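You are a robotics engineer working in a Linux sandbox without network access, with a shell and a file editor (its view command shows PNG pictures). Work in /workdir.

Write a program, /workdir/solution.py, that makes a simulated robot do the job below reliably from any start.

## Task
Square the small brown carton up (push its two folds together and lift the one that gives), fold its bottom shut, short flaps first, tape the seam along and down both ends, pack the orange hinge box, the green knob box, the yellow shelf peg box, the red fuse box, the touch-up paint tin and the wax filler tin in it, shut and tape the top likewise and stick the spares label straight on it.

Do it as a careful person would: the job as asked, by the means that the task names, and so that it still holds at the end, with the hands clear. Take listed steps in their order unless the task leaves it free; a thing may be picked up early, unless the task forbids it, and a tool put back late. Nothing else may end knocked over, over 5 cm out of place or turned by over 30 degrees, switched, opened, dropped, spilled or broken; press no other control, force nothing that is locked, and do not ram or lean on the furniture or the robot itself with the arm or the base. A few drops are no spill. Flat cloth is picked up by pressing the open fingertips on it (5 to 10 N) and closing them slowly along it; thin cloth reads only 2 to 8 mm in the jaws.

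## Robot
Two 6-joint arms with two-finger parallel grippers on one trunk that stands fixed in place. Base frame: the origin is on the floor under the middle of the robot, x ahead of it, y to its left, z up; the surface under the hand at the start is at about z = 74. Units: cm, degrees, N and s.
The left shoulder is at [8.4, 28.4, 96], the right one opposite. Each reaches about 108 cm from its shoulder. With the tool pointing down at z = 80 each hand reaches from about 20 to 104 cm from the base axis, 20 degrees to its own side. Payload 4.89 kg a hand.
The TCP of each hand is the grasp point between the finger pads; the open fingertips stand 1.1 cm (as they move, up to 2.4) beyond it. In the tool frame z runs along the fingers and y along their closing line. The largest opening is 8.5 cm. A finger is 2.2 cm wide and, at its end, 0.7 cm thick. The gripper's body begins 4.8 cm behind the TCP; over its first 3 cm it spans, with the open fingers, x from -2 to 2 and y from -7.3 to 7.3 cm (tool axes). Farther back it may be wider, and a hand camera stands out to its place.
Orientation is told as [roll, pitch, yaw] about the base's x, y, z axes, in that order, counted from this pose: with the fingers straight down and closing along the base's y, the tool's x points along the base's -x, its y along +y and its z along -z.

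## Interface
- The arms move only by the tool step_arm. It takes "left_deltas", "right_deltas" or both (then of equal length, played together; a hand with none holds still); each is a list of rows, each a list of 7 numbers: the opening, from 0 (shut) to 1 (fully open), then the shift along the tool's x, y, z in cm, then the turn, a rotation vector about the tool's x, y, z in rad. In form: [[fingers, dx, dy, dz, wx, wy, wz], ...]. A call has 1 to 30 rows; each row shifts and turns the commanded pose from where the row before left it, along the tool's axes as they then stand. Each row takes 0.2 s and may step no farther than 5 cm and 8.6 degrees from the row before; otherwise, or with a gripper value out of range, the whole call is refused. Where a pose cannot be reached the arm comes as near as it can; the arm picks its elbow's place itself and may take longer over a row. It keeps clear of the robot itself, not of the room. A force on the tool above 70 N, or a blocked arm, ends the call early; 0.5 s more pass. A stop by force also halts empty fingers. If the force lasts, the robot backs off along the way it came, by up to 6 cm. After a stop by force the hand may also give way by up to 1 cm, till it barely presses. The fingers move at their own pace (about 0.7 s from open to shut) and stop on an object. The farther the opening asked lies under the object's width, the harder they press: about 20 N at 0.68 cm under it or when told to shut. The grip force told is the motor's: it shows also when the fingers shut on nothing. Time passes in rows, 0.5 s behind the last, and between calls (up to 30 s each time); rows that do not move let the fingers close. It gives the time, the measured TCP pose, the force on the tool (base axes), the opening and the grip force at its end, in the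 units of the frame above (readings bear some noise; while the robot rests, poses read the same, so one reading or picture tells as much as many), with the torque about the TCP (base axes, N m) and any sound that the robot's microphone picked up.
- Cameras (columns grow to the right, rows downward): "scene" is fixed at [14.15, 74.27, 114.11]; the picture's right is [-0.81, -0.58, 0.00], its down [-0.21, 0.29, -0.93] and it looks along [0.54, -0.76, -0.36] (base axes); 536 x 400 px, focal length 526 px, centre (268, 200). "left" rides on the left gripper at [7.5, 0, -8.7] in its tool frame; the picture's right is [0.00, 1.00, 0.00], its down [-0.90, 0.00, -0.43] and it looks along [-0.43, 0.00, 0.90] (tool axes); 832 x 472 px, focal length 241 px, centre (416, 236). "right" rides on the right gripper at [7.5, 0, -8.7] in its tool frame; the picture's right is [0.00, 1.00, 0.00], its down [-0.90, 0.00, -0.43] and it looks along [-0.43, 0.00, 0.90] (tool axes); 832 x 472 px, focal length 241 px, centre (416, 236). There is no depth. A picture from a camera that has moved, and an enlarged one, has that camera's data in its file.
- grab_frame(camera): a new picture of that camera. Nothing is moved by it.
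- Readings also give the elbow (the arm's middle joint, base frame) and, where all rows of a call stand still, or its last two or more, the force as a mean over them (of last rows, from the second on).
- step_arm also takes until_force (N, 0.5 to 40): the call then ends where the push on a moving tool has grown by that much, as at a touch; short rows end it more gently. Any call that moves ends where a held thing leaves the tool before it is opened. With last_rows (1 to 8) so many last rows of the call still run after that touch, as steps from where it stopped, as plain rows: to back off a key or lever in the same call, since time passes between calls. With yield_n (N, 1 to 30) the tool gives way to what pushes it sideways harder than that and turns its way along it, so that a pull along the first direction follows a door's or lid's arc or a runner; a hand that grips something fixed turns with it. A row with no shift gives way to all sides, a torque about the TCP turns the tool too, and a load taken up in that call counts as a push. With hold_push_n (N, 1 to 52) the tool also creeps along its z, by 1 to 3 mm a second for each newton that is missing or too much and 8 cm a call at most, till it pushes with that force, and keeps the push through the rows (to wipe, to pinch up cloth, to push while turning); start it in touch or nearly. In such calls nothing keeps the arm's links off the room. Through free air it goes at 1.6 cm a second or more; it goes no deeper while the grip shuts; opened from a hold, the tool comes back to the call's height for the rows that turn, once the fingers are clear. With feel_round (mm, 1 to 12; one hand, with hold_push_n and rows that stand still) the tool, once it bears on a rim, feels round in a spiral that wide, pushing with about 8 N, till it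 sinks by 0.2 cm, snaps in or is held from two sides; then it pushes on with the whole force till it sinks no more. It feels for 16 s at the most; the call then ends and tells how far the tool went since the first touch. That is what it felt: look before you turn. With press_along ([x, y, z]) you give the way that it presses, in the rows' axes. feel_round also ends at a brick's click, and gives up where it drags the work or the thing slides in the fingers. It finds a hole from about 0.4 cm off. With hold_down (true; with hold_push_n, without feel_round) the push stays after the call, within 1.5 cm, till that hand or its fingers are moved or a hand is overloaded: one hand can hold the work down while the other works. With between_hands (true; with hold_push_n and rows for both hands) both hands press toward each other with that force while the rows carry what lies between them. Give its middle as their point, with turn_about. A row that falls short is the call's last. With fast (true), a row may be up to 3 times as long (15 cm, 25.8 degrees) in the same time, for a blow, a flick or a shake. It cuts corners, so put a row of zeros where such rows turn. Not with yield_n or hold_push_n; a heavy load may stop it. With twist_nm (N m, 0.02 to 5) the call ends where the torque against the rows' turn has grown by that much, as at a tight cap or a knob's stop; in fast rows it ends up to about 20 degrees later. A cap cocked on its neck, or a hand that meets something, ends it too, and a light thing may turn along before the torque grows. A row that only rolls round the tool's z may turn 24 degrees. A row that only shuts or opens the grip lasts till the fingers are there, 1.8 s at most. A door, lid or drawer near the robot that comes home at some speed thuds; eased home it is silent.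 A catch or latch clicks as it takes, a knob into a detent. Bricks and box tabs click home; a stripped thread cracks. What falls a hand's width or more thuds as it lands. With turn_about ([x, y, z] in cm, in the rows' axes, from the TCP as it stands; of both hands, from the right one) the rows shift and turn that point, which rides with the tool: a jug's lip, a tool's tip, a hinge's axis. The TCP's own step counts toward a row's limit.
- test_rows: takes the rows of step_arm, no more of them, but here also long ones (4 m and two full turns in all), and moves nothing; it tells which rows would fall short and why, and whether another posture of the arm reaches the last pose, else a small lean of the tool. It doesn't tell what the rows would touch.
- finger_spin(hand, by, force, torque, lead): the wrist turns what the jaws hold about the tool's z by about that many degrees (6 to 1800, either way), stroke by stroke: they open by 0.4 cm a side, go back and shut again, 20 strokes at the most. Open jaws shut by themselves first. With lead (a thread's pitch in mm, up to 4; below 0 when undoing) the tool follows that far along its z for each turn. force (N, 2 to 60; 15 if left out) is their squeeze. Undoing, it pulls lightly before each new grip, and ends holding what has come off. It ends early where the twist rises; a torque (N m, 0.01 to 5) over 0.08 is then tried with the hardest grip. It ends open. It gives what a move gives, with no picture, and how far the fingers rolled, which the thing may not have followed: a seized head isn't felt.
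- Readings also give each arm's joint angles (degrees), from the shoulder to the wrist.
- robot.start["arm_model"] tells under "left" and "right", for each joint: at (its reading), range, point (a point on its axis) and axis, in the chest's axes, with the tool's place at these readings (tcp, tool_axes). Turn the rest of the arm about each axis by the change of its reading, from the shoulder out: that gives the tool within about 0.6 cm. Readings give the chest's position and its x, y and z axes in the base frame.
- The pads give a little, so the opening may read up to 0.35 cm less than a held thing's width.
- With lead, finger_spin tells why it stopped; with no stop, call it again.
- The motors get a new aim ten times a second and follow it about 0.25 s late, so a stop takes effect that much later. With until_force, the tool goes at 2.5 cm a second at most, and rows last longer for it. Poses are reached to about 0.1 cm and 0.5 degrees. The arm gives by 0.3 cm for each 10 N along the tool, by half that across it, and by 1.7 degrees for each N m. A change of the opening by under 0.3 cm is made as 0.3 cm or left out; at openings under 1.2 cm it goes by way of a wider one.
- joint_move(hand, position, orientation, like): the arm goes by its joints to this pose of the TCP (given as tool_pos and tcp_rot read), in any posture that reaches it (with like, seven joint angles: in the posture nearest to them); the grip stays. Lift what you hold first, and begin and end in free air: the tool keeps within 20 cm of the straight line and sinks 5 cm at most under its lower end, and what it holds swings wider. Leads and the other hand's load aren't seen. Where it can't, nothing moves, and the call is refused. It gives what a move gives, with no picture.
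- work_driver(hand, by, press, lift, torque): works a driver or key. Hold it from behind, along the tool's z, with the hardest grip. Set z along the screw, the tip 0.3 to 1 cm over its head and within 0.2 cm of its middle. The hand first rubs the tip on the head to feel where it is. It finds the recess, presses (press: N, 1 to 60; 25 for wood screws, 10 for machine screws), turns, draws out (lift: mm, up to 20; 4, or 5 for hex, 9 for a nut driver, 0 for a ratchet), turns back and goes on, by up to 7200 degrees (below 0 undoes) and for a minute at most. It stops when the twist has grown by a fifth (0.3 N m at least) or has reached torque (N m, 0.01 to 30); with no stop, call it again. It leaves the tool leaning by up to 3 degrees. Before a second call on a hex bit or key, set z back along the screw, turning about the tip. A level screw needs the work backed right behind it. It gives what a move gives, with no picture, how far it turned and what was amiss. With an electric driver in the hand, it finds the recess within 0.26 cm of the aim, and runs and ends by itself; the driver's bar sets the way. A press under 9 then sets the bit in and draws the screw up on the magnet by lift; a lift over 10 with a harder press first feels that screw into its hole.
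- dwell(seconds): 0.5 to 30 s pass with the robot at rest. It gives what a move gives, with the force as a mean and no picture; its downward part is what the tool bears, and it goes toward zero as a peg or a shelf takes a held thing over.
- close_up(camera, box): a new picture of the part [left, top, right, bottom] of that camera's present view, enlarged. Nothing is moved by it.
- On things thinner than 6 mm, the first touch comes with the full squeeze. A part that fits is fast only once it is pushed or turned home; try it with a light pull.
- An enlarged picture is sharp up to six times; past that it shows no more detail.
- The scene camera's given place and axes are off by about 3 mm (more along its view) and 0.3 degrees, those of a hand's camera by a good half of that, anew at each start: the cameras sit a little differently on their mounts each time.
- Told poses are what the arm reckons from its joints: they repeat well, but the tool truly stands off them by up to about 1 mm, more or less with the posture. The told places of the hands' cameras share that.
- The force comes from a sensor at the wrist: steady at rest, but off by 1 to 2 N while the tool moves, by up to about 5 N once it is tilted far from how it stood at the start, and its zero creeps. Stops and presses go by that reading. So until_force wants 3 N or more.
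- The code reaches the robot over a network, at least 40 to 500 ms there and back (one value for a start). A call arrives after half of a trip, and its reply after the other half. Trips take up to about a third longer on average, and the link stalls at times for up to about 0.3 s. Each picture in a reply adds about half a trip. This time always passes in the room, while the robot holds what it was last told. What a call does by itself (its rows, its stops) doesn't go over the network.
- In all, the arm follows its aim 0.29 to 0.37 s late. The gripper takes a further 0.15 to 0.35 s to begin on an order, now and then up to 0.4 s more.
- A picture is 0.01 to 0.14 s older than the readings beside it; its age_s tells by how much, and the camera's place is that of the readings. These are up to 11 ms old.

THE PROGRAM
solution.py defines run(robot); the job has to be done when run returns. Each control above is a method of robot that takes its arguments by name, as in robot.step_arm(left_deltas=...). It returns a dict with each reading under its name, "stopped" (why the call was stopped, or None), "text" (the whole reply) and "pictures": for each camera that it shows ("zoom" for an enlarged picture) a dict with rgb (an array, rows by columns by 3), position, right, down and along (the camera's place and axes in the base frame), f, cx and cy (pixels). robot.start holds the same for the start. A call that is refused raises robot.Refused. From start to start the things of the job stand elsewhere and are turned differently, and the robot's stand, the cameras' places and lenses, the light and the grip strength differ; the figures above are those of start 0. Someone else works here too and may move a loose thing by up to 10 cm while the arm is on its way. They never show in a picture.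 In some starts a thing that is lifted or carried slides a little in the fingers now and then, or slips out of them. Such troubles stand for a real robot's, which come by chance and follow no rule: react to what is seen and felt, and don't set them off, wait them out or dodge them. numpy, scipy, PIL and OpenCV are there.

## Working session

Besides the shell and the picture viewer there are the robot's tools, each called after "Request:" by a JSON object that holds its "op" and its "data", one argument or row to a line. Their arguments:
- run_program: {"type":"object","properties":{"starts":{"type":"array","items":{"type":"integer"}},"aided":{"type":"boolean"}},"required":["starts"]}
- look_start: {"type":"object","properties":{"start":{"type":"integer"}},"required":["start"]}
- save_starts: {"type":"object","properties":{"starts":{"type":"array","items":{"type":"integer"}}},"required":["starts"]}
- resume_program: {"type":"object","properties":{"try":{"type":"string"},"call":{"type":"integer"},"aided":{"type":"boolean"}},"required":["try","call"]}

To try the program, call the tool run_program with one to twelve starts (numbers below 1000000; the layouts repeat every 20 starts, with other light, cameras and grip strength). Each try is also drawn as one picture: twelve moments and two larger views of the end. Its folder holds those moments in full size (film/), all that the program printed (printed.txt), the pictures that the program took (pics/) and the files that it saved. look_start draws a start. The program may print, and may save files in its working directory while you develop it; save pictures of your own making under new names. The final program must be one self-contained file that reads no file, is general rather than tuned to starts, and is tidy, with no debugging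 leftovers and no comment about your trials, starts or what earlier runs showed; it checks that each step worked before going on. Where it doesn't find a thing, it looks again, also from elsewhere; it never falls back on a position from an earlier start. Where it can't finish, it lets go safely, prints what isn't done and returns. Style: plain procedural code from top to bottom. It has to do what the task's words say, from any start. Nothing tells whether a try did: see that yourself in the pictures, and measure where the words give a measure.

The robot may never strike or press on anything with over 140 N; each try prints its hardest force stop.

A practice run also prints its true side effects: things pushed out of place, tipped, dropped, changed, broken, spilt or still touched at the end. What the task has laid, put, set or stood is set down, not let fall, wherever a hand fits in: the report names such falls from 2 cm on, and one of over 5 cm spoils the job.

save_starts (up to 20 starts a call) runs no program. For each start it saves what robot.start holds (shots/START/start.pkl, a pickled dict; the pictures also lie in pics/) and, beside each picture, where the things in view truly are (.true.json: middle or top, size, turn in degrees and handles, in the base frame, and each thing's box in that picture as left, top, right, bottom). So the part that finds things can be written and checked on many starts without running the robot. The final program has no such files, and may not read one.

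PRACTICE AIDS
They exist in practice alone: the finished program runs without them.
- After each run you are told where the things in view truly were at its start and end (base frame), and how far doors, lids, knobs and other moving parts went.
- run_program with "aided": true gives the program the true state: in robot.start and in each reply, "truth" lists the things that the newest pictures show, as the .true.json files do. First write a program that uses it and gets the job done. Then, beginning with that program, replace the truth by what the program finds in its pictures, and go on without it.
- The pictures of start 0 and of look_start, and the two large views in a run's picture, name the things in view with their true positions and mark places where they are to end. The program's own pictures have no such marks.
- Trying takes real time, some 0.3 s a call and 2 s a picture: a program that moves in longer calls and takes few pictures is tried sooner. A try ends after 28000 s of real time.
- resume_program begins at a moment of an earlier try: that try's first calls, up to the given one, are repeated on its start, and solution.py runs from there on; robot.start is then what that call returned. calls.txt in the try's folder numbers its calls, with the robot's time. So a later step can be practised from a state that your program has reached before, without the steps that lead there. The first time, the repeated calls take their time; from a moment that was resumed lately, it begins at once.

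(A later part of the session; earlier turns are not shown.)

Request:
{"op": "run_program", "data": {
  "starts": [115,116,117,118,119,120,121,122,123,124,125,126]
}}

```text
start 115: the program ran to its end; ended at 1185 s after 659 calls; force stops 0; side effects: none; picture: runs/078_start115/film.png
truly, at the start (base frame, cm): small brown carton middle [79.6, 13.4, 74.2], turned -105.0 degrees; orange hinge box middle [77.4, 58.9, 75.8], turned 129.0 degrees; small brown carton inside top [75.3, 14.5, 81.6], turned -105.0 degrees; green knob box middle [85.3, 44.8, 75.8], turned 113.0 degrees; yellow shelf peg box middle [91.5, 34.7, 75.3], turned 86.0 degrees; red fuse box middle [99.2, 44.5, 75.4], turned 85.0 degrees; touch-up paint tin middle [93.6, 55.7, 76.0], turned 7.0 degrees; wax filler tin middle [77.2, 35.8, 75.2], turned -39.0 degrees; spares label middle [76.8, -34.4, 81.5], turned -76.0 degrees; small brown carton right bottom flap middle [66.8, -1.5, 74.4], turned to -0.0 degrees (shut 90.0, open 0.0); small brown carton back bottom flap middle [67.3, 1.7, 75.1], turned to 0.0 degrees (shut 90.0, open 0.0); small brown carton back wall middle [75.7, -0.6, 75.1], turned to 178.0 degrees (shut 90.0, open 0.0); small brown carton front bottom flap middle [71.1, 15.7, 74.2], turned to 0.0 degrees (shut 90.0, open 0.0); small brown carton back top flap middle [84.1, -2.9, 75.1], turned to 0.0 degrees (shut 90.0, open 0.0); small brown carton left bottom flap middle [72.4, 18.7, 74.8], turned to 0.0 degrees (shut 90.0, open 0.0); small brown carton left wall middle [80.4, 16.5, 74.8], turned to 2.0 degrees (shut 90.0, open 0.0)
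truly, at the end (base frame, cm): small brown carton middle [81.3, 3.5, 79.2], turned -90.0 degrees; spares label middle [70.3, 3.2, 84.5], turned -1.0 degrees; small brown carton right top flap middle [73.9, -3.4, 83.9], turned to 89.9 degrees (shut 90.0, open 0.0); small brown carton left top flap middle [73.9, 10.6, 83.9], turned to 89.9 degrees (shut 90.0, open 0.0); small brown carton right wall middle [73.8, -7.1, 79.2], turned to 90.4 degrees (shut 90.0, open 0.0); small brown carton left wall middle [73.9, 14.3, 79.2], turned to 90.4 degrees (shut 90.0, open 0.0); small brown carton back top flap middle [70.1, 3.7, 84.3], turned to 90.2 degrees (shut 90.0, open 0.0); label dispenser middle [78.2, -34.0, 77.7], turned -76.0 degrees; small brown carton front top flap middle [77.6, 3.5, 84.3], turned to 90.2 degrees (shut 90.0, open 0.0); small brown carton back wall middle [66.4, 3.7, 79.2], turned to 89.6 degrees (shut 90.0, open 0.0)
truly, parts that move: small brown carton right bottom flap turns from 90 (shut) to 0 (open) degrees: -0 at the start, -0 to 158.3 on the way, 89.9 at the end; small brown carton back bottom flap turns from 90 (shut) to 0 (open) degrees: 0 at the start, -1.2 to 90.3 on the way, 90 at the end; small brown carton back wall turns from 90 (shut) to 0 (open) degrees: 178 at the start, 45 to 178 on the way, 89.6 at the end; small brown carton front bottom flap turns from 90 (shut) to 0 (open) degrees: 0 at the start, -0.7 to 90.3 on the way, 90 at the end; small brown carton back top flap turns from 90 (shut) to 0 (open) degrees: 0 at the start, 0 to 90.3 on the way, 90.2 at the end; small brown carton left bottom flap turns from 90 (shut) to 0 (open) degrees: 0 at the start, 0 to 165.4 on the way, 89.7 at the end; small brown carton left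 wall turns from 90 (shut) to 0 (open) degrees: 2 at the start, 2 to 135 on the way, 90.4 at the end; small brown carton left top flap turns from 90 (shut) to 0 (open) degrees: 0 at the start, 0 to 153 on the way, 89.9 at the end
The carton is packed, taped and labelled.

start 116: the program ran to its end; ended at 1260 s after 718 calls; force stops 0; side effects: none; picture: runs/078_start116/film.png
truly, at the start (base frame, cm): small brown carton middle [75.6, 22.6, 74.2], turned -88.0 degrees; orange hinge box middle [63.8, 60.0, 75.8], turned 153.0 degrees; small brown carton inside top [71.1, 22.4, 81.6], turned -88.0 degrees; green knob box middle [79.9, 39.6, 75.8], turned 65.0 degrees; yellow shelf peg box middle [63.0, 48.0, 75.3], turned -162.0 degrees; red fuse box middle [93.0, 19.9, 75.4], turned 149.0 degrees; touch-up paint tin middle [68.0, 38.5, 76.0], turned -4.0 degrees; wax filler tin middle [82.3, 53.0, 75.2], turned 58.0 degrees; spares label middle [75.5, -29.0, 81.5], turned -118.0 degrees; small brown carton back bottom flap middle [67.5, 7.7, 75.1], turned to 0.0 degrees (shut 90.0, open 0.0); small brown carton right bottom flap middle [68.0, 4.5, 74.4], turned to -0.0 degrees (shut 90.0, open 0.0); small brown carton back wall middle [76.2, 8.1, 75.1], turned to 178.0 degrees (shut 90.0, open 0.0); small brown carton front bottom flap middle [66.8, 22.2, 74.2], turned to 0.0 degrees (shut 90.0, open 0.0); blue tape gun middle [76.2, -11.9, 76.9], turned 0.0 degrees; small brown carton left bottom flap middle [67.1, 25.5, 74.8], turned to 0.0 degrees (shut 90.0, open 0.0); small brown carton back top flap middle [85.0, 8.5, 75.1], turned to 0.0 degrees (shut 90.0, open 0.0)
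truly, at the end (base frame, cm): small brown carton middle [81.4, 9.1, 79.2], turned -90.0 degrees; spares label middle [70.6, 9.0, 84.5], turned 1.0 degrees; small brown carton left top flap middle [74.0, 16.1, 83.9], turned to 89.9 degrees (shut 90.0, open 0.0); small brown carton back top flap middle [70.2, 9.1, 84.3], turned to 90.3 degrees (shut 90.0, open 0.0); small brown carton left wall middle [74.0, 19.8, 79.2], turned to 89.6 degrees (shut 90.0, open 0.0); small brown carton front top flap middle [77.7, 9.1, 84.3], turned to 90.2 degrees (shut 90.0, open 0.0); label dispenser middle [76.8, -29.7, 77.7], turned -118.0 degrees; small brown carton back wall middle [66.5, 9.1, 79.2], turned to 90.4 degrees (shut 90.0, open 0.0); small brown carton right top flap middle [73.9, 2.1, 83.9], turned to 89.9 degrees (shut 90.0, open 0.0); blue tape gun middle [76.2, -12.2, 76.9], turned -1.0 degrees; small brown carton right wall middle [73.9, -1.6, 79.2], turned to 89.6 degrees (shut 90.0, open 0.0)
truly, parts that move: small brown carton back bottom flap turns from 90 (shut) to 0 (open) degrees: 0 at the start, 0 to 90.3 on the way, 90 at the end; small brown carton right bottom flap turns from 90 (shut) to 0 (open) degrees: -0 at the start, -0 to 155.1 on the way, 89.7 at the end; small brown carton back wall turns from 90 (shut) to 0 (open) degrees: 178 at the start, 45 to 178 on the way, 90.4 at the end; small brown carton front bottom flap turns from 90 (shut) to 0 (open) degrees: 0 at the start, 0 to 90.4 on the way, 90 at the end; small brown carton left bottom flap turns from 90 (shut) to 0 (open) degrees: 0 at the start, 0 to 171.1 on the way, 89.7 at the end; small brown carton back top flap turns from 90 (shut) to 0 (open) degrees: 0 at the start, 0 to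 90.3 on the way, 90.3 at the end; small brown carton left wall turns from 90 (shut) to 0 (open) degrees: 2 at the start, 2 to 135 on the way, 89.6 at the end; small brown carton left top flap turns from 90 (shut) to 0 (open) degrees: 0 at the start, 0 to 153 on the way, 89.9 at the end
Trouble at the step 'pack it': the touch-up paint tin slipped out of the fingers.
Trouble at the step 'pack it': the touch-up paint tin slipped out of the fingers.
The carton is packed, taped and labelled.

start 117: the program ran to its end; ended at 1210 s after 651 calls; force stops 0; side effects: none; picture: runs/078_start117/film.png
truly, at the start (base frame, cm): small brown carton middle [74.6, 11.3, 74.2], turned -93.0 degrees; orange hinge box middle [59.4, 34.6, 75.8], turned -135.0 degrees; small brown carton inside top [70.2, 11.5, 81.6], turned -93.0 degrees; green knob box middle [56.2, 51.4, 75.8], turned -60.0 degrees; yellow shelf peg box middle [80.4, 45.7, 75.3], turned -167.0 degrees; red fuse box middle [72.5, 28.2, 75.4], turned -29.0 degrees; touch-up paint tin middle [80.1, 58.2, 76.0], turned 41.0 degrees; wax filler tin middle [84.5, 36.1, 75.2], turned -127.0 degrees; spares label middle [74.6, -36.1, 81.5], turned -83.0 degrees; small brown carton back bottom flap middle [65.2, -2.8, 75.1], turned to 0.0 degrees (shut 90.0, open 0.0); small brown carton right bottom flap middle [65.4, -6.0, 74.4], turned to -0.0 degrees (shut 90.0, open 0.0); small brown carton back wall middle [73.9, -3.2, 75.1], turned to 178.0 degrees (shut 90.0, open 0.0); small brown carton front bottom flap middle [65.9, 11.7, 74.2], turned to 0.0 degrees (shut 90.0, open 0.0); small brown carton left bottom flap middle [66.5, 14.9, 74.8], turned to 0.0 degrees (shut 90.0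, open 0.0); blue tape gun middle [71.4, -19.8, 76.9], turned -14.0 degrees; small brown carton left wall middle [74.8, 14.5, 74.8], turned to 2.0 degrees (shut 90.0, open 0.0)
truly, at the end (base frame, cm): small brown carton middle [77.2, 3.5, 79.2], turned -90.0 degrees; spares label middle [66.4, 3.3, 84.5], turned 1.0 degrees; small brown carton right top flap middle [69.9, -3.3, 83.9], turned to 90.0 degrees (shut 90.0, open 0.0); small brown carton left top flap middle [69.6, 10.6, 83.9], turned to 90.0 degrees (shut 90.0, open 0.0); blue tape gun middle [71.4, -19.8, 76.9], turned -14.0 degrees; small brown carton right wall middle [69.8, -7.0, 79.2], turned to 91.2 degrees (shut 90.0, open 0.0); small brown carton left wall middle [69.7, 14.3, 79.2], turned to 91.2 degrees (shut 90.0, open 0.0); small brown carton back top flap middle [66.0, 3.8, 84.3], turned to 90.3 degrees (shut 90.0, open 0.0); label dispenser middle [76.0, -35.9, 77.7], turned -83.0 degrees; small brown carton front top flap middle [73.5, 3.5, 84.3], turned to 90.2 degrees (shut 90.0, open 0.0); small brown carton back wall middle [62.3, 3.8, 79.2], turned to 88.8 degrees (shut 90.0, open 0.0)
truly, parts that move: small brown carton back bottom flap turns from 90 (shut) to 0 (open) degrees: 0 at the start, 0 to 90.3 on the way, 90 at the end; small brown carton right bottom flap turns from 90 (shut) to 0 (open) degrees: -0 at the start, -0 to 161.7 on the way, 89.7 at the end; small brown carton back wall turns from 90 (shut) to 0 (open) degrees: 178 at the start, 45 to 178 on the way, 88.8 at the end; small brown carton front bottom flap turns from 90 (shut) to 0 (open) degrees: 0 at the start, 0 to 90.3 on the way, 90 at the end; small brown carton left bottom flap turns from 90 (shut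) to 0 (open) degrees: 0 at the start, 0 to 164.2 on the way, 89.7 at the end; small brown carton left wall turns from 90 (shut) to 0 (open) degrees: 2 at the start, 2 to 135 on the way, 91.2 at the end; small brown carton left top flap turns from 90 (shut) to 0 (open) degrees: 0 at the start, 0 to 153 on the way, 90 at the end; small brown carton back top flap turns from 90 (shut) to 0 (open) degrees: 0 at the start, 0 to 90.3 on the way, 90.3 at the end
The carton is packed, taped and labelled.

start 118: the program ran to its end; ended at 1185 s after 666 calls; force stops 0; side effects: none; picture: runs/078_start118/film.png
truly, at the start (base frame, cm): small brown carton middle [71.0, 18.4, 74.2], turned -124.0 degrees; orange hinge box middle [67.4, 49.9, 75.8], turned -93.0 degrees; small brown carton inside top [67.3, 20.9, 81.6], turned -124.0 degrees; green knob box middle [75.5, 35.6, 75.8], turned -49.0 degrees; yellow shelf peg box middle [58.3, 48.6, 75.3], turned -100.0 degrees; red fuse box middle [66.2, 37.6, 75.4], turned 173.0 degrees; touch-up paint tin middle [86.3, 33.4, 76.0], turned 158.0 degrees; wax filler tin middle [55.3, 31.8, 75.2], turned 23.0 degrees; spares label middle [74.1, -30.7, 81.5], turned -111.0 degrees; small brown carton back wall middle [62.9, 6.4, 75.1], turned to 178.0 degrees (shut 90.0, open 0.0); small brown carton right bottom flap middle [54.1, 8.4, 74.4], turned to -0.0 degrees (shut 90.0, open 0.0); small brown carton back bottom flap middle [55.6, 11.3, 75.1], turned to 0.0 degrees (shut 90.0, open 0.0); small brown carton back top flap middle [70.2, 1.5, 75.1], turned to 0.0 degrees (shut 90.0, open 0.0); blue tape gun middle [72.5, -16.8, 76.9], turned 3.0 degrees; small brown carton left bottom flap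 middle [65.9, 25.8, 74.8], turned to 0.0 degrees (shut 90.0, open 0.0); small brown carton front bottom flap middle [63.7, 23.3, 74.2], turned to 0.0 degrees (shut 90.0, open 0.0)
truly, at the end (base frame, cm): small brown carton middle [77.6, 7.1, 79.2], turned -90.0 degrees; spares label middle [66.8, 6.9, 84.5], turned 1.0 degrees; small brown carton left top flap middle [70.1, 14.1, 83.9], turned to 90.0 degrees (shut 90.0, open 0.0); small brown carton left wall middle [70.1, 17.8, 79.2], turned to 90.5 degrees (shut 90.0, open 0.0); small brown carton back top flap middle [66.4, 7.2, 84.3], turned to 90.3 degrees (shut 90.0, open 0.0); small brown carton right top flap middle [70.3, 0.1, 83.9], turned to 90.0 degrees (shut 90.0, open 0.0); blue tape gun middle [72.8, -16.8, 76.9], turned 4.0 degrees; label dispenser middle [75.5, -31.3, 77.7], turned -111.0 degrees; small brown carton front top flap middle [73.9, 7.1, 84.3], turned to 90.2 degrees (shut 90.0, open 0.0); small brown carton right wall middle [70.2, -3.6, 79.2], turned to 90.5 degrees (shut 90.0, open 0.0); small brown carton back wall middle [62.8, 7.2, 79.2], turned to 89.5 degrees (shut 90.0, open 0.0)
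truly, parts that move: small brown carton back wall turns from 90 (shut) to 0 (open) degrees: 178 at the start, 45 to 178 on the way, 89.5 at the end; small brown carton right bottom flap turns from 90 (shut) to 0 (open) degrees: -0 at the start, -0 to 161.1 on the way, 89.7 at the end; small brown carton back bottom flap turns from 90 (shut) to 0 (open) degrees: 0 at the start, 0 to 90.3 on the way, 90 at the end; small brown carton back top flap turns from 90 (shut) to 0 (open) degrees: 0 at the start, 0 to 90.3 on the way, 90.3 at the end; small brown carton left bottom flap turns from 90 (shut) to 0 (open) degrees: 0 at the start, 0 to 164.3 on the way, 89.7 at the end; small brown carton front bottom flap turns from 90 (shut) to 0 (open) degrees: 0 at the start, 0 to 90.3 on the way, 90 at the end; small brown carton left wall turns from 90 (shut) to 0 (open) degrees: 2 at the start, 2 to 135 on the way, 90.5 at the end; small brown carton left top flap turns from 90 (shut) to 0 (open) degrees: 0 at the start, 0 to 153 on the way, 90 at the end
The carton is packed, taped and labelled.

start 119: the program ran to its end; ended at 1266 s after 717 calls; force stops 0; side effects: none; picture: runs/078_start119/film.png
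truly, at the start (base frame, cm): small brown carton middle [69.7, 14.7, 74.2], turned -72.0 degrees; orange hinge box middle [59.9, 45.1, 75.8], turned -50.0 degrees; small brown carton inside top [65.4, 13.3, 81.6], turned -72.0 degrees; green knob box middle [79.2, 44.8, 75.8], turned 121.0 degrees; yellow shelf peg box middle [80.9, 32.7, 75.3], turned -172.0 degrees; red fuse box middle [70.7, 36.8, 75.4], turned 51.0 degrees; touch-up paint tin middle [85.0, 21.8, 76.0], turned -149.0 degrees; wax filler tin middle [62.0, 35.4, 75.2], turned -24.0 degrees; spares label middle [82.4, -34.4, 81.5], turned -111.0 degrees; small brown carton back bottom flap middle [65.8, -1.8, 75.1], turned to 0.0 degrees (shut 90.0, open 0.0); blue tape gun middle [72.9, -17.3, 76.9], turned 13.0 degrees; small brown carton back wall middle [74.1, 0.9, 75.1], turned to 178.0 degrees (shut 90.0, open 0.0); small brown carton front bottom flap middle [61.3, 12.0, 74.2], turned to 0.0 degrees (shut 90.0, open 0.0); small brown carton left bottom flap middle [60.7, 15.2, 74.8], turned to 0.0 degrees (shut 90.0, open 0.0); small brown carton left wall middle [68.7, 17.8, 74.8], turned to 2.0 degrees (shut 90.0, open 0.0); small brown carton back top flap middle [82.4, 3.6, 75.1], turned to 0.0 degrees (shut 90.0, open 0.0)
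truly, at the end (base frame, cm): small brown carton middle [77.1, 3.5, 79.2], turned -90.0 degrees; spares label middle [66.2, 3.2, 84.5], turned 1.0 degrees; small brown carton right top flap middle [69.7, -3.5, 83.9], turned to 89.8 degrees (shut 90.0, open 0.0); small brown carton left top flap middle [69.7, 10.5, 83.9], turned to 89.8 degrees (shut 90.0, open 0.0); small brown carton right wall middle [69.7, -7.2, 79.2], turned to 89.6 degrees (shut 90.0, open 0.0); small brown carton left wall middle [69.7, 14.2, 79.2], turned to 89.6 degrees (shut 90.0, open 0.0); blue tape gun middle [72.8, -17.4, 76.9], turned 12.0 degrees; small brown carton back top flap middle [65.9, 3.4, 84.3], turned to 90.0 degrees (shut 90.0, open 0.0); small brown carton front top flap middle [73.4, 3.5, 84.3], turned to 90.1 degrees (shut 90.0, open 0.0); small brown carton back wall middle [62.2, 3.4, 79.2], turned to 90.4 degrees (shut 90.0, open 0.0); label dispenser middle [83.8, -34.9, 77.7], turned -111.0 degrees
truly, parts that move: small brown carton back bottom flap turns from 90 (shut) to 0 (open) degrees: 0 at the start, 0 to 90.4 on the way, 90 at the end; small brown carton back wall turns from 90 (shut) to 0 (open) degrees: 178 at the start, 45 to 178 on the way, 90.4 at the end; small brown carton front bottom flap turns from 90 (shut) to 0 (open) degrees: 0 at the start, 0 to 90.4 on the way, 90 at the end; small brown carton left bottom flap turns from 90 (shut) to 0 (open) degrees: 0 at the start, 0 to 155.2 on the way, 89.7 at the end; small brown carton left wall turns from 90 (shut) to 0 (open) degrees: 2 at the start, 2 to 135 on the way, 89.6 at the end; small brown carton back top flap turns from 90 (shut) to 0 (open) degrees: 0 at the start, 0 to 90.3 on the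 way, 90 at the end; small brown carton left top flap turns from 90 (shut) to 0 (open) degrees: 0 at the start, 0 to 153.1 on the way, 89.8 at the end; small brown carton right top flap turns from 90 (shut) to 0 (open) degrees: -0 at the start, -0 to 156.4 on the way, 89.8 at the end
Trouble at the step 'tape the bottom': the tape gun slipped out of the fingers.
Trouble at the step 'pack it': the wax filler tin slipped out of the fingers.
The carton is packed, taped and labelled.

start 120: the program ran to its end; ended at 1421 s after 790 calls; force stops 0; side effects: none; picture: runs/078_start120/film.png
truly, at the start (base frame, cm): small brown carton middle [63.5, 0.2, 74.2], turned -90.0 degrees; orange hinge box middle [85.9, 25.4, 75.8], turned 108.0 degrees; small brown carton inside top [59.0, 0.2, 81.6], turned -90.0 degrees; green knob box middle [52.3, 38.0, 75.8], turned -6.0 degrees; yellow shelf peg box middle [60.7, 36.8, 75.3], turned -38.0 degrees; red fuse box middle [51.3, 24.7, 75.4], turned 171.0 degrees; touch-up paint tin middle [73.4, 24.5, 76.0], turned -132.0 degrees; wax filler tin middle [61.2, 15.6, 75.2], turned 25.0 degrees; spares label middle [69.2, -49.5, 81.5], turned -90.0 degrees; small brown carton back wall middle [63.5, -14.3, 75.1], turned to 178.0 degrees (shut 90.0, open 0.0); small brown carton back bottom flap middle [54.7, -14.3, 75.1], turned to 0.0 degrees (shut 90.0, open 0.0); small brown carton back top flap middle [72.3, -14.3, 75.1], turned to 0.0 degrees (shut 90.0, open 0.0); small brown carton right bottom flap middle [55.1, -17.5, 74.4], turned to -0.0 degrees (shut 90.0, open 0.0); small brown carton front bottom flap middle [54.7, 0.2, 74.2], turned to 0.0 degrees (shut 90.0, open 0.0); small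 brown carton left wall middle [63.5, 3.5, 74.8], turned to 2.0 degrees (shut 90.0, open 0.0); small brown carton front top flap middle [72.3, 0.2, 74.2], turned to 0.0 degrees (shut 90.0, open 0.0)
truly, at the end (base frame, cm): small brown carton middle [72.6, -0.2, 79.2], turned -90.0 degrees; spares label middle [61.8, -0.2, 84.5], turned 1.0 degrees; small brown carton right top flap middle [65.3, -7.2, 83.9], turned to 89.9 degrees (shut 90.0, open 0.0); small brown carton right wall middle [65.3, -10.9, 79.2], turned to 90.6 degrees (shut 90.0, open 0.0); small brown carton back top flap middle [61.5, -0.1, 84.3], turned to 90.3 degrees (shut 90.0, open 0.0); small brown carton front top flap middle [68.9, -0.2, 84.3], turned to 90.2 degrees (shut 90.0, open 0.0); blue tape gun middle [66.3, -35.3, 76.9], turned 1.0 degrees; small brown carton left top flap middle [65.1, 6.8, 83.9], turned to 89.9 degrees (shut 90.0, open 0.0); small brown carton left wall middle [65.1, 10.5, 79.2], turned to 90.6 degrees (shut 90.0, open 0.0); small brown carton back wall middle [57.8, -0.1, 79.2], turned to 89.4 degrees (shut 90.0, open 0.0)
truly, parts that move: small brown carton back wall turns from 90 (shut) to 0 (open) degrees: 178 at the start, 45 to 178 on the way, 89.4 at the end; small brown carton back bottom flap turns from 90 (shut) to 0 (open) degrees: 0 at the start, 0 to 90.3 on the way, 90 at the end; small brown carton back top flap turns from 90 (shut) to 0 (open) degrees: 0 at the start, 0 to 90.3 on the way, 90.3 at the end; small brown carton right bottom flap turns from 90 (shut) to 0 (open) degrees: -0 at the start, -0 to 164.5 on the way, 89.7 at the end; small brown carton front bottom flap turns from 90 (shut) to 0 (open) degrees: 0 at the start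, 0 to 90.3 on the way, 90 at the end; small brown carton left wall turns from 90 (shut) to 0 (open) degrees: 2 at the start, 2 to 135 on the way, 90.6 at the end; small brown carton front top flap turns from 90 (shut) to 0 (open) degrees: 0 at the start, 0 to 90.3 on the way, 90.2 at the end; small brown carton left top flap turns from 90 (shut) to 0 (open) degrees: 0 at the start, 0 to 152.9 on the way, 89.9 at the end
Trouble at the step 'pack it': the wax filler tin slipped out of the fingers.
Trouble at the step 'tape the top': the tape gun slipped out of the fingers.
The carton is packed, taped and labelled.

start 121: the program ran to its end; ended at 1428 s after 772 calls; force stops 0; side effects: none; picture: runs/078_start121/film.png
truly, at the start (base frame, cm): small brown carton middle [73.5, 0.2, 74.2], turned -90.0 degrees; orange hinge box middle [60.5, 30.3, 75.8], turned 127.0 degrees; small brown carton inside top [69.0, 0.2, 81.6], turned -90.0 degrees; green knob box middle [80.8, 37.0, 75.8], turned 162.0 degrees; yellow shelf peg box middle [89.8, 5.6, 75.3], turned 47.0 degrees; red fuse box middle [68.0, 19.1, 75.4], turned 166.0 degrees; touch-up paint tin middle [78.7, 17.1, 76.0], turned -12.0 degrees; wax filler tin middle [90.7, 35.9, 75.2], turned -136.0 degrees; spares label middle [79.2, -49.5, 81.5], turned -90.0 degrees; small brown carton back bottom flap middle [64.7, -14.3, 75.1], turned to 0.0 degrees (shut 90.0, open 0.0); small brown carton right bottom flap middle [65.1, -17.5, 74.4], turned to -0.0 degrees (shut 90.0, open 0.0); small brown carton back wall middle [73.5, -14.3, 75.1], turned to 178.0 degrees (shut 90.0, open 0.0); small brown carton right wall middle [73.5, -17.5, 74.4], turned to 2.0 degrees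 (shut 90.0, open 0.0); small brown carton back top flap middle [82.3, -14.3, 75.1], turned to 0.0 degrees (shut 90.0, open 0.0); blue tape gun middle [76.3, -35.1, 76.9], turned 2.0 degrees; small brown carton front bottom flap middle [64.7, 0.2, 74.2], turned to 0.0 degrees (shut 90.0, open 0.0)
truly, at the end (base frame, cm): small brown carton middle [79.3, 2.5, 79.2], turned -90.0 degrees; spares label middle [68.6, 2.2, 84.5], turned 0.0 degrees; small brown carton right top flap middle [71.9, -4.5, 83.9], turned to 89.9 degrees (shut 90.0, open 0.0); small brown carton left top flap middle [71.9, 9.5, 83.9], turned to 89.9 degrees (shut 90.0, open 0.0); small brown carton right wall middle [71.9, -8.2, 79.2], turned to 89.6 degrees (shut 90.0, open 0.0); small brown carton back top flap middle [68.2, 2.4, 84.3], turned to 90.3 degrees (shut 90.0, open 0.0); small brown carton left wall middle [71.9, 13.2, 79.2], turned to 89.6 degrees (shut 90.0, open 0.0); blue tape gun middle [76.2, -35.6, 76.9], turned 2.0 degrees; small brown carton front top flap middle [75.7, 2.5, 84.3], turned to 90.2 degrees (shut 90.0, open 0.0); small brown carton back wall middle [64.5, 2.4, 79.2], turned to 90.4 degrees (shut 90.0, open 0.0)
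truly, parts that move: small brown carton back bottom flap turns from 90 (shut) to 0 (open) degrees: 0 at the start, 0 to 90.4 on the way, 90 at the end; small brown carton right bottom flap turns from 90 (shut) to 0 (open) degrees: -0 at the start, -0 to 156 on the way, 89.7 at the end; small brown carton back wall turns from 90 (shut) to 0 (open) degrees: 178 at the start, 45 to 178 on the way, 90.4 at the end; small brown carton right wall turns from 90 (shut) to 0 (open) degrees: 2 at the start, 2 to 135 on the way, 89.6 at the end; small brown carton back top flap turns from 90 (shut) to 0 (open) degrees: 0 at the start, 0 to 90.3 on the way, 90.3 at the end; small brown carton front bottom flap turns from 90 (shut) to 0 (open) degrees: 0 at the start, 0 to 90.3 on the way, 90 at the end; small brown carton left wall turns from 90 (shut) to 0 (open) degrees: 2 at the start, 2 to 135 on the way, 89.6 at the end; small brown carton left top flap turns from 90 (shut) to 0 (open) degrees: 0 at the start, 0 to 153 on the way, 89.9 at the end
Trouble at the step 'tape the bottom': the tape gun slipped out of the fingers.
Trouble at the step 'pack it': the red fuse box slipped out of the fingers.
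Trouble at the step 'pack it': the touch-up paint tin slipped out of the fingers.
The carton is packed, taped and labelled.

start 122: the program ran to its end; ended at 1490 s after 737 calls; force stops 0; side effects: none; picture: runs/078_start122/film.png
truly, at the start (base frame, cm): small brown carton middle [71.9, 1.8, 74.2], turned -70.0 degrees; orange hinge box middle [89.6, 24.6, 75.8], turned -151.0 degrees; small brown carton inside top [67.7, 0.2, 81.6], turned -70.0 degrees; green knob box middle [75.4, 38.3, 75.8], turned 37.0 degrees; yellow shelf peg box middle [94.3, 7.1, 75.3], turned -16.0 degrees; red fuse box middle [76.7, 23.9, 75.4], turned 104.0 degrees; touch-up paint tin middle [86.2, 34.7, 76.0], turned 106.0 degrees; wax filler tin middle [98.0, 40.1, 75.2], turned -157.0 degrees; spares label middle [83.0, -45.9, 81.5], turned -104.0 degrees; small brown carton back bottom flap middle [68.7, -14.8, 75.1], turned to 0.0 degrees (shut 90.0, open 0.0); small brown carton front bottom flap middle [63.7, -1.3, 74.2], turned to 0.0 degrees (shut 90.0, open 0.0); small brown carton left top flap middle [78.6, 7.8, 74.8], turned to 0.0 degrees (shut 90.0, open 0.0); small brown carton left wall middle [70.8, 4.8, 74.8], turned to 2.0 degrees (shut 90.0, open 0.0); small brown carton left bottom flap middle [62.9, 1.9, 74.8], turned to 0.0 degrees (shut 90.0, open 0.0); small brown carton front top flap middle [80.1, 4.8, 74.2], turned to 0.0 degrees (shut 90.0, open 0.0); small brown carton back wall middle [76.9, -11.8, 75.1], turned to 178.0 degrees (shut 90.0, open 0.0)
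truly, at the end (base frame, cm): small brown carton middle [81.4, 2.8, 79.2], turned -90.0 degrees; spares label middle [70.5, 2.6, 84.5], turned 1.0 degrees; small brown carton right top flap middle [74.0, -4.1, 83.9], turned to 89.9 degrees (shut 90.0, open 0.0); small brown carton left top flap middle [73.8, 9.9, 83.9], turned to 89.9 degrees (shut 90.0, open 0.0); small brown carton right wall middle [74.0, -7.8, 79.2], turned to 90.9 degrees (shut 90.0, open 0.0); small brown carton back top flap middle [70.2, 3.0, 84.3], turned to 90.3 degrees (shut 90.0, open 0.0); small brown carton left wall middle [73.9, 13.6, 79.2], turned to 90.9 degrees (shut 90.0, open 0.0); blue tape gun middle [79.0, -29.1, 76.9], turned 6.0 degrees; small brown carton front top flap middle [77.7, 2.8, 84.3], turned to 90.2 degrees (shut 90.0, open 0.0); small brown carton back wall middle [66.5, 3.0, 79.2], turned to 89.1 degrees (shut 90.0, open 0.0)
truly, parts that move: small brown carton back bottom flap turns from 90 (shut) to 0 (open) degrees: 0 at the start, 0 to 90.3 on the way, 90 at the end; small brown carton front bottom flap turns from 90 (shut) to 0 (open) degrees: 0 at the start, 0 to 90.3 on the way, 90 at the end; small brown carton left top flap turns from 90 (shut) to 0 (open) degrees: 0 at the start, 0 to 153.1 on the way, 89.9 at the end; small brown carton left wall turns from 90 (shut) to 0 (open) degrees: 2 at the start, 2 to 135 on the way, 90.9 at the end; small brown carton left bottom flap turns from 90 (shut) to 0 (open) degrees: 0 at the start, 0 to 162.1 on the way, 89.7 at the end; small brown carton front top flap turns from 90 (shut) to 0 (open) degrees: 0 at the start, -0.4 to 90.3 on the way, 90.2 at the end; small brown carton back wall turns from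 90 (shut) to 0 (open) degrees: 178 at the start, 45 to 178 on the way, 89.1 at the end; small brown carton back top flap turns from 90 (shut) to 0 (open) degrees: 0 at the start, 0 to 90.3 on the way, 90.3 at the end
Trouble at the step 'tape the bottom': the tape gun slipped out of the fingers.
The carton is packed, taped and labelled.

start 123: the program ran to its end; ended at 1342 s after 670 calls; force stops 0; side effects: none; picture: runs/078_start123/film.png
truly, at the start (base frame, cm): small brown carton middle [71.9, 0.1, 74.2], turned -90.0 degrees; orange hinge box middle [73.1, 18.4, 75.8], turned 17.0 degrees; small brown carton inside top [67.5, 0.1, 81.6], turned -90.0 degrees; green knob box middle [68.4, 28.8, 75.8], turned -98.0 degrees; yellow shelf peg box middle [85.2, 32.7, 75.3], turned -114.0 degrees; red fuse box middle [63.9, 18.2, 75.4], turned -167.0 degrees; touch-up paint tin middle [84.5, 16.4, 76.0], turned -20.0 degrees; wax filler tin middle [97.4, 32.5, 75.2], turned 23.0 degrees; spares label middle [89.5, -52.2, 81.5], turned -51.0 degrees; small brown carton back bottom flap middle [63.3, -14.5, 75.1], turned to 0.0 degrees (shut 90.0, open 0.0); small brown carton right bottom flap middle [63.7, -17.7, 74.4], turned to -0.0 degrees (shut 90.0, open 0.0); small brown carton back wall middle [72.0, -14.4, 75.1], turned to 178.0 degrees (shut 90.0, open 0.0); blue tape gun middle [76.5, -35.8, 76.9], turned -1.0 degrees; small brown carton left bottom flap middle [63.6, 3.3, 74.8], turned to 0.0 degrees (shut 90.0, open 0.0); small brown carton back top flap middle [80.8, -14.4, 75.1], turned to 0.0 degrees (shut 90.0, open 0.0); small brown carton left wall middle [71.9, 3.3, 74.8], turned to 2.0 degrees (shut 90.0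, open 0.0)
truly, at the end (base frame, cm): small brown carton middle [81.2, 0.5, 79.2], turned -90.0 degrees; spares label middle [70.3, 0.2, 84.5], turned 1.0 degrees; small brown carton right top flap middle [73.9, -6.3, 83.9], turned to 89.9 degrees (shut 90.0, open 0.0); small brown carton right wall middle [73.8, -10.0, 79.2], turned to 91.3 degrees (shut 90.0, open 0.0); small brown carton back top flap middle [70.0, 0.8, 84.3], turned to 90.3 degrees (shut 90.0, open 0.0); small brown carton left top flap middle [73.6, 7.6, 83.9], turned to 89.9 degrees (shut 90.0, open 0.0); small brown carton front top flap middle [77.5, 0.5, 84.3], turned to 90.2 degrees (shut 90.0, open 0.0); small brown carton left wall middle [73.7, 11.3, 79.2], turned to 91.3 degrees (shut 90.0, open 0.0); small brown carton back wall middle [66.3, 0.8, 79.2], turned to 88.7 degrees (shut 90.0, open 0.0); blue tape gun middle [76.8, -35.9, 76.9], turned -1.0 degrees
truly, parts that move: small brown carton back bottom flap turns from 90 (shut) to 0 (open) degrees: 0 at the start, 0 to 90.4 on the way, 90 at the end; small brown carton right bottom flap turns from 90 (shut) to 0 (open) degrees: -0 at the start, -0 to 159.6 on the way, 89.7 at the end; small brown carton back wall turns from 90 (shut) to 0 (open) degrees: 178 at the start, 45 to 178 on the way, 88.7 at the end; small brown carton left bottom flap turns from 90 (shut) to 0 (open) degrees: 0 at the start, 0 to 165.8 on the way, 89.7 at the end; small brown carton back top flap turns from 90 (shut) to 0 (open) degrees: 0 at the start, -0.2 to 90.3 on the way, 90.3 at the end; small brown carton left wall turns from 90 (shut) to 0 (open) degrees: 2 at the start, 2 to 135 on the way, 91.3 at the end; small brown carton front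 bottom flap turns from 90 (shut) to 0 (open) degrees: 0 at the start, 0 to 90.3 on the way, 90 at the end; small brown carton left top flap turns from 90 (shut) to 0 (open) degrees: 0 at the start, 0 to 152.9 on the way, 89.9 at the end
The carton is packed, taped and labelled.

start 124: the program ran to its end; ended at 1212 s after 657 calls; force stops 0; side effects: none; picture: runs/078_start124/film.png
truly, at the start (base frame, cm): small brown carton middle [63.0, 13.5, 74.2], turned -88.0 degrees; orange hinge box middle [63.0, 45.0, 75.8], turned 64.0 degrees; small brown carton inside top [58.5, 13.3, 81.6], turned -88.0 degrees; green knob box middle [73.2, 47.7, 75.8], turned -26.0 degrees; yellow shelf peg box middle [61.6, 30.5, 75.3], turned -155.0 degrees; red fuse box middle [89.6, 20.6, 75.4], turned 51.0 degrees; touch-up paint tin middle [90.5, 36.1, 76.0], turned 128.0 degrees; wax filler tin middle [87.8, 44.3, 75.2], turned -165.0 degrees; spares label middle [74.3, -39.5, 81.5], turned -90.0 degrees; small brown carton back bottom flap middle [54.8, -1.3, 75.1], turned to 0.0 degrees (shut 90.0, open 0.0); small brown carton right bottom flap middle [55.3, -4.6, 74.4], turned to -0.0 degrees (shut 90.0, open 0.0); small brown carton back wall middle [63.5, -1.0, 75.1], turned to 178.0 degrees (shut 90.0, open 0.0); small brown carton right wall middle [63.6, -4.3, 74.4], turned to 2.0 degrees (shut 90.0, open 0.0); small brown carton back top flap middle [72.3, -0.7, 75.1], turned to 0.0 degrees (shut 90.0, open 0.0); small brown carton front bottom flap middle [54.2, 13.2, 74.2], turned to 0.0 degrees (shut 90.0, open 0.0); small brown carton left bottom flap middle [54.5, 16.4, 74.8], turned to 0.0 degrees (shut 90.0, open 0.0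)
truly, at the end (base frame, cm): small brown carton middle [77.5, 2.9, 79.2], turned -89.0 degrees; spares label middle [66.6, 2.5, 84.5], turned 1.0 degrees; small brown carton right top flap middle [70.2, -4.1, 83.9], turned to 90.0 degrees (shut 90.0, open 0.0); small brown carton left top flap middle [69.8, 9.9, 83.9], turned to 90.0 degrees (shut 90.0, open 0.0); blue tape gun middle [71.3, -25.3, 76.9], turned 2.0 degrees; small brown carton right wall middle [70.2, -7.8, 79.2], turned to 91.2 degrees (shut 90.0, open 0.0); small brown carton left wall middle [69.8, 13.6, 79.2], turned to 91.2 degrees (shut 90.0, open 0.0); small brown carton back top flap middle [66.3, 3.0, 84.3], turned to 90.3 degrees (shut 90.0, open 0.0); small brown carton front top flap middle [73.8, 2.8, 84.3], turned to 90.2 degrees (shut 90.0, open 0.0); label dispenser middle [75.7, -39.5, 77.7], turned -90.0 degrees; small brown carton back wall middle [62.6, 3.0, 79.2], turned to 88.8 degrees (shut 90.0, open 0.0)
truly, parts that move: small brown carton back bottom flap turns from 90 (shut) to 0 (open) degrees: 0 at the start, 0 to 90.3 on the way, 90 at the end; small brown carton right bottom flap turns from 90 (shut) to 0 (open) degrees: -0 at the start, -0 to 163.7 on the way, 89.7 at the end; small brown carton back wall turns from 90 (shut) to 0 (open) degrees: 178 at the start, 45 to 178 on the way, 88.8 at the end; small brown carton right wall turns from 90 (shut) to 0 (open) degrees: 2 at the start, 2 to 135 on the way, 91.2 at the end; small brown carton back top flap turns from 90 (shut) to 0 (open) degrees: 0 at the start, -0.2 to 90.3 on the way, 90.3 at the end; small brown carton front bottom flap turns from 90 (shut) to 0 (open) degrees: 0 at the start, 0 to 90.3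 on the way, 90 at the end; small brown carton left bottom flap turns from 90 (shut) to 0 (open) degrees: 0 at the start, 0 to 161.3 on the way, 89.7 at the end; small brown carton left wall turns from 90 (shut) to 0 (open) degrees: 2 at the start, 2 to 135 on the way, 91.2 at the end
The carton is packed, taped and labelled.

start 125: the program ran to its end; ended at 1284 s after 652 calls; force stops 0; side effects: none; picture: runs/078_start125/film.png
truly, at the start (base frame, cm): small brown carton middle [72.7, 13.1, 74.2], turned -71.0 degrees; orange hinge box middle [103.3, 40.7, 75.8], turned 70.0 degrees; small brown carton inside top [68.5, 11.7, 81.6], turned -71.0 degrees; green knob box middle [87.3, 49.6, 75.8], turned -103.0 degrees; yellow shelf peg box middle [101.4, 28.6, 75.3], turned -38.0 degrees; red fuse box middle [87.7, 39.5, 75.4], turned 60.0 degrees; touch-up paint tin middle [88.1, 21.2, 76.0], turned 104.0 degrees; wax filler tin middle [66.6, 44.7, 75.2], turned 143.0 degrees; spares label middle [73.1, -43.2, 81.5], turned -95.0 degrees; small brown carton back bottom flap middle [69.1, -3.4, 75.1], turned to 0.0 degrees (shut 90.0, open 0.0); small brown carton left wall middle [71.7, 16.2, 74.8], turned to 2.0 degrees (shut 90.0, open 0.0); small brown carton left bottom flap middle [63.8, 13.5, 74.8], turned to 0.0 degrees (shut 90.0, open 0.0); small brown carton left top flap middle [79.6, 18.8, 74.8], turned to 0.0 degrees (shut 90.0, open 0.0); small brown carton back wall middle [77.4, -0.7, 75.1], turned to 178.0 degrees (shut 90.0, open 0.0); small brown carton front bottom flap middle [64.4, 10.3, 74.2], turned to 0.0 degrees (shut 90.0, open 0.0); small brown carton front top flap middle [81.1, 15.9, 74.2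], turned to 0.0 degrees (shut 90.0, open 0.0)
truly, at the end (base frame, cm): small brown carton middle [81.3, 2.9, 79.2], turned -89.0 degrees; spares label middle [70.5, 2.8, 84.5], turned 1.0 degrees; small brown carton right top flap middle [74.0, -4.1, 83.9], turned to 89.7 degrees (shut 90.0, open 0.0); small brown carton left top flap middle [73.7, 9.9, 83.9], turned to 89.7 degrees (shut 90.0, open 0.0); small brown carton right wall middle [74.0, -7.8, 79.2], turned to 90.7 degrees (shut 90.0, open 0.0); small brown carton back top flap middle [70.1, 2.9, 84.3], turned to 90.0 degrees (shut 90.0, open 0.0); small brown carton left wall middle [73.7, 13.6, 79.2], turned to 90.7 degrees (shut 90.0, open 0.0); small brown carton front top flap middle [77.6, 2.8, 84.3], turned to 90.0 degrees (shut 90.0, open 0.0); small brown carton back wall middle [66.4, 2.9, 79.2], turned to 89.3 degrees (shut 90.0, open 0.0); label dispenser middle [74.6, -43.3, 77.7], turned -95.0 degrees; blue tape gun middle [83.6, -22.5, 76.9], turned 13.0 degrees
truly, parts that move: small brown carton back bottom flap turns from 90 (shut) to 0 (open) degrees: 0 at the start, 0 to 90.3 on the way, 90 at the end; small brown carton left wall turns from 90 (shut) to 0 (open) degrees: 2 at the start, 2 to 135 on the way, 90.7 at the end; small brown carton left bottom flap turns from 90 (shut) to 0 (open) degrees: 0 at the start, 0 to 156.5 on the way, 89.7 at the end; small brown carton left top flap turns from 90 (shut) to 0 (open) degrees: 0 at the start, 0 to 153 on the way, 89.7 at the end; small brown carton back wall turns from 90 (shut) to 0 (open) degrees: 178 at the start, 45 to 178 on the way, 89.3 at the end; small brown carton front bottom flap turns from 90 (shut) to 0 (open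) degrees: 0 at the start, 0 to 90.4 on the way, 90 at the end; small brown carton front top flap turns from 90 (shut) to 0 (open) degrees: 0 at the start, -0.7 to 90.3 on the way, 90 at the end; small brown carton back top flap turns from 90 (shut) to 0 (open) degrees: 0 at the start, 0 to 90.3 on the way, 90 at the end
The carton is packed, taped and labelled.

start 126: the program ran to its end; ended at 1148 s after 634 calls; force stops 0; side effects: none; picture: runs/078_start126/film.png
truly, at the start (base frame, cm): small brown carton middle [67.1, 20.9, 74.2], turned -77.0 degrees; orange hinge box middle [65.2, 51.3, 75.8], turned 40.0 degrees; small brown carton inside top [62.8, 19.9, 81.6], turned -77.0 degrees; green knob box middle [87.7, 30.8, 75.8], turned 20.0 degrees; yellow shelf peg box middle [80.5, 43.9, 75.3], turned -73.0 degrees; red fuse box middle [66.7, 36.1, 75.4], turned -10.0 degrees; touch-up paint tin middle [55.9, 44.2, 76.0], turned -96.0 degrees; wax filler tin middle [81.2, 58.7, 75.2], turned 90.0 degrees; spares label middle [61.5, -30.6, 81.5], turned -129.0 degrees; small brown carton back bottom flap middle [61.7, 4.9, 75.1], turned to 0.0 degrees (shut 90.0, open 0.0); small brown carton back wall middle [70.3, 6.8, 75.1], turned to 178.0 degrees (shut 90.0, open 0.0); blue tape gun middle [69.2, -16.1, 76.9], turned 3.0 degrees; small brown carton front bottom flap middle [58.6, 19.0, 74.2], turned to 0.0 degrees (shut 90.0, open 0.0); small brown carton left bottom flap middle [58.2, 22.3, 74.8], turned to 0.0 degrees (shut 90.0, open 0.0); small brown carton back top flap middle [78.8, 8.7, 75.1], turned to 0.0 degrees (shut 90.0, open 0.0); small brown carton left wall middle [66.4, 24.1, 74.8], turned to 2.0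 degrees (shut 90.0, open 0.0)
truly, at the end (base frame, cm): small brown carton middle [77.7, 7.7, 79.2], turned -90.0 degrees; spares label middle [66.7, 7.3, 84.5], turned 1.0 degrees; small brown carton left top flap middle [70.2, 14.7, 83.9], turned to 89.8 degrees (shut 90.0, open 0.0); label dispenser middle [62.7, -31.5, 77.7], turned -129.0 degrees; small brown carton left wall middle [70.2, 18.4, 79.2], turned to 90.5 degrees (shut 90.0, open 0.0); small brown carton back top flap middle [66.5, 7.8, 84.3], turned to 90.1 degrees (shut 90.0, open 0.0); blue tape gun middle [69.5, -15.7, 76.9], turned 2.0 degrees; small brown carton right top flap middle [70.3, 0.8, 83.9], turned to 89.8 degrees (shut 90.0, open 0.0); small brown carton front top flap middle [74.0, 7.7, 84.3], turned to 90.2 degrees (shut 90.0, open 0.0); small brown carton right wall middle [70.3, -2.9, 79.2], turned to 90.5 degrees (shut 90.0, open 0.0); small brown carton back wall middle [62.8, 7.8, 79.2], turned to 89.5 degrees (shut 90.0, open 0.0)
truly, parts that move: small brown carton back bottom flap turns from 90 (shut) to 0 (open) degrees: 0 at the start, 0 to 90.3 on the way, 90 at the end; small brown carton back wall turns from 90 (shut) to 0 (open) degrees: 178 at the start, 45 to 178 on the way, 89.5 at the end; small brown carton front bottom flap turns from 90 (shut) to 0 (open) degrees: 0 at the start, 0 to 90.3 on the way, 90 at the end; small brown carton left bottom flap turns from 90 (shut) to 0 (open) degrees: 0 at the start, 0 to 163.3 on the way, 89.7 at the end; small brown carton back top flap turns from 90 (shut) to 0 (open) degrees: 0 at the start, 0 to 90.3 on the way, 90.1 at the end; small brown carton left wall turns from 90 (shut) to 0 (open) degrees: 2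 at the start, 2 to 135 on the way, 90.5 at the end; small brown carton left top flap turns from 90 (shut) to 0 (open) degrees: 0 at the start, 0 to 153.2 on the way, 89.8 at the end; small brown carton front top flap turns from 90 (shut) to 0 (open) degrees: 0 at the start, -1.1 to 90.3 on the way, 90.2 at the end
The carton is packed, taped and labelled.
```

```bash
cd /workdir && cat ends.py piclist.py mont.py && python3 ends.py 78 && ls runs/078_start115 runs/078_start115/film | head -40
```

```text
"""ends.py RUN : montage of the last left/right wrist pictures (cropped) of each start"""
import sys,glob,os
from PIL import Image,ImageDraw
run=int(sys.argv[1]); ds=sorted(glob.glob(f'/workdir/runs/{run:03d}_start*'),key=lambda d:int(d.split('start')[1]))
tiles=[]
for d in ds:
    ps=sorted(glob.glob(d+'/pics/*.png'),key=lambda f:int(os.path.basename(f).split('_')[0]))
    L=[p for p in ps if 'left' in p][-1]; R=[p for p in ps if 'right' in p][-1]
    t=Image.new('RGB',(480,240))
    for k,p in enumerate((L,R)):
        t.paste(Image.open(p).convert('RGB').crop((296,60,536,300)),(240*k,0))
    ImageDraw.Draw(t).text((2,2),d.split('start')[1],fill=(255,255,0)); tiles.append(t)
M=Image.new('RGB',(1440,240*((len(tiles)+2)//3)))
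for k,t in enumerate(tiles): M.paste(t,((k%3)*480,(k//3)*240))
M.save('/workdir/v/ends.png')
import json,glob,sys,os,numpy as np
r,s=sys.argv[1].split('_'); d=f'/workdir/runs/{int(r):03d}_start{s}'
pics=sorted(glob.glob(d+'/pics/*.json'),key=lambda f:int(os.path.basename(f).split('_')[0]))[3:]
calls=[l.split()[:2] for l in open(d+'/calls.txt') if l.split()[3] in('grab_frame','close_up')]
for f,c in zip(pics,calls):
    if int(sys.argv[2])<=int(c[0])<=int(sys.argv[3]): print(f'c{c[0]}',os.path.basename(f)[:-5],*np.int32(np.round(json.load(open(f))['position'])),end=' | ')
import sys
from PIL import Image
def mont(files,out,cols,w=None):
    ims=[Image.open(f).convert('RGB') for f in files]
    if w: ims=[i.resize((w,int(i.height*w/i.width)),Image.LANCZOS) for i in ims]
    W=max(i.width for i in ims);H=max(i.height for i in ims)
    M=Image.new('RGB',(W*cols,H*((len(ims)+cols-1)//cols)))
    for k,i in enumerate(ims): M.paste(i,((k%cols)*W,(k//cols)*H))
    M.save(out)
if __name__=='__main__':
    mont(sys.argv[4:],sys.argv[1],int(sys.argv[2]),int(sys.argv[3]))
runs/078_start115:
calls.txt
film
film.png
pics
printed.txt
solution.py

runs/078_start115/film:
00_0s.png
01_42s.png
02_85s.png
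03_129s.png
04_184s.png
05_266s.png
06_411s.png
07_571s.png
08_749s.png
09_875s.png
10_1028s.png
11_1185s.png
```

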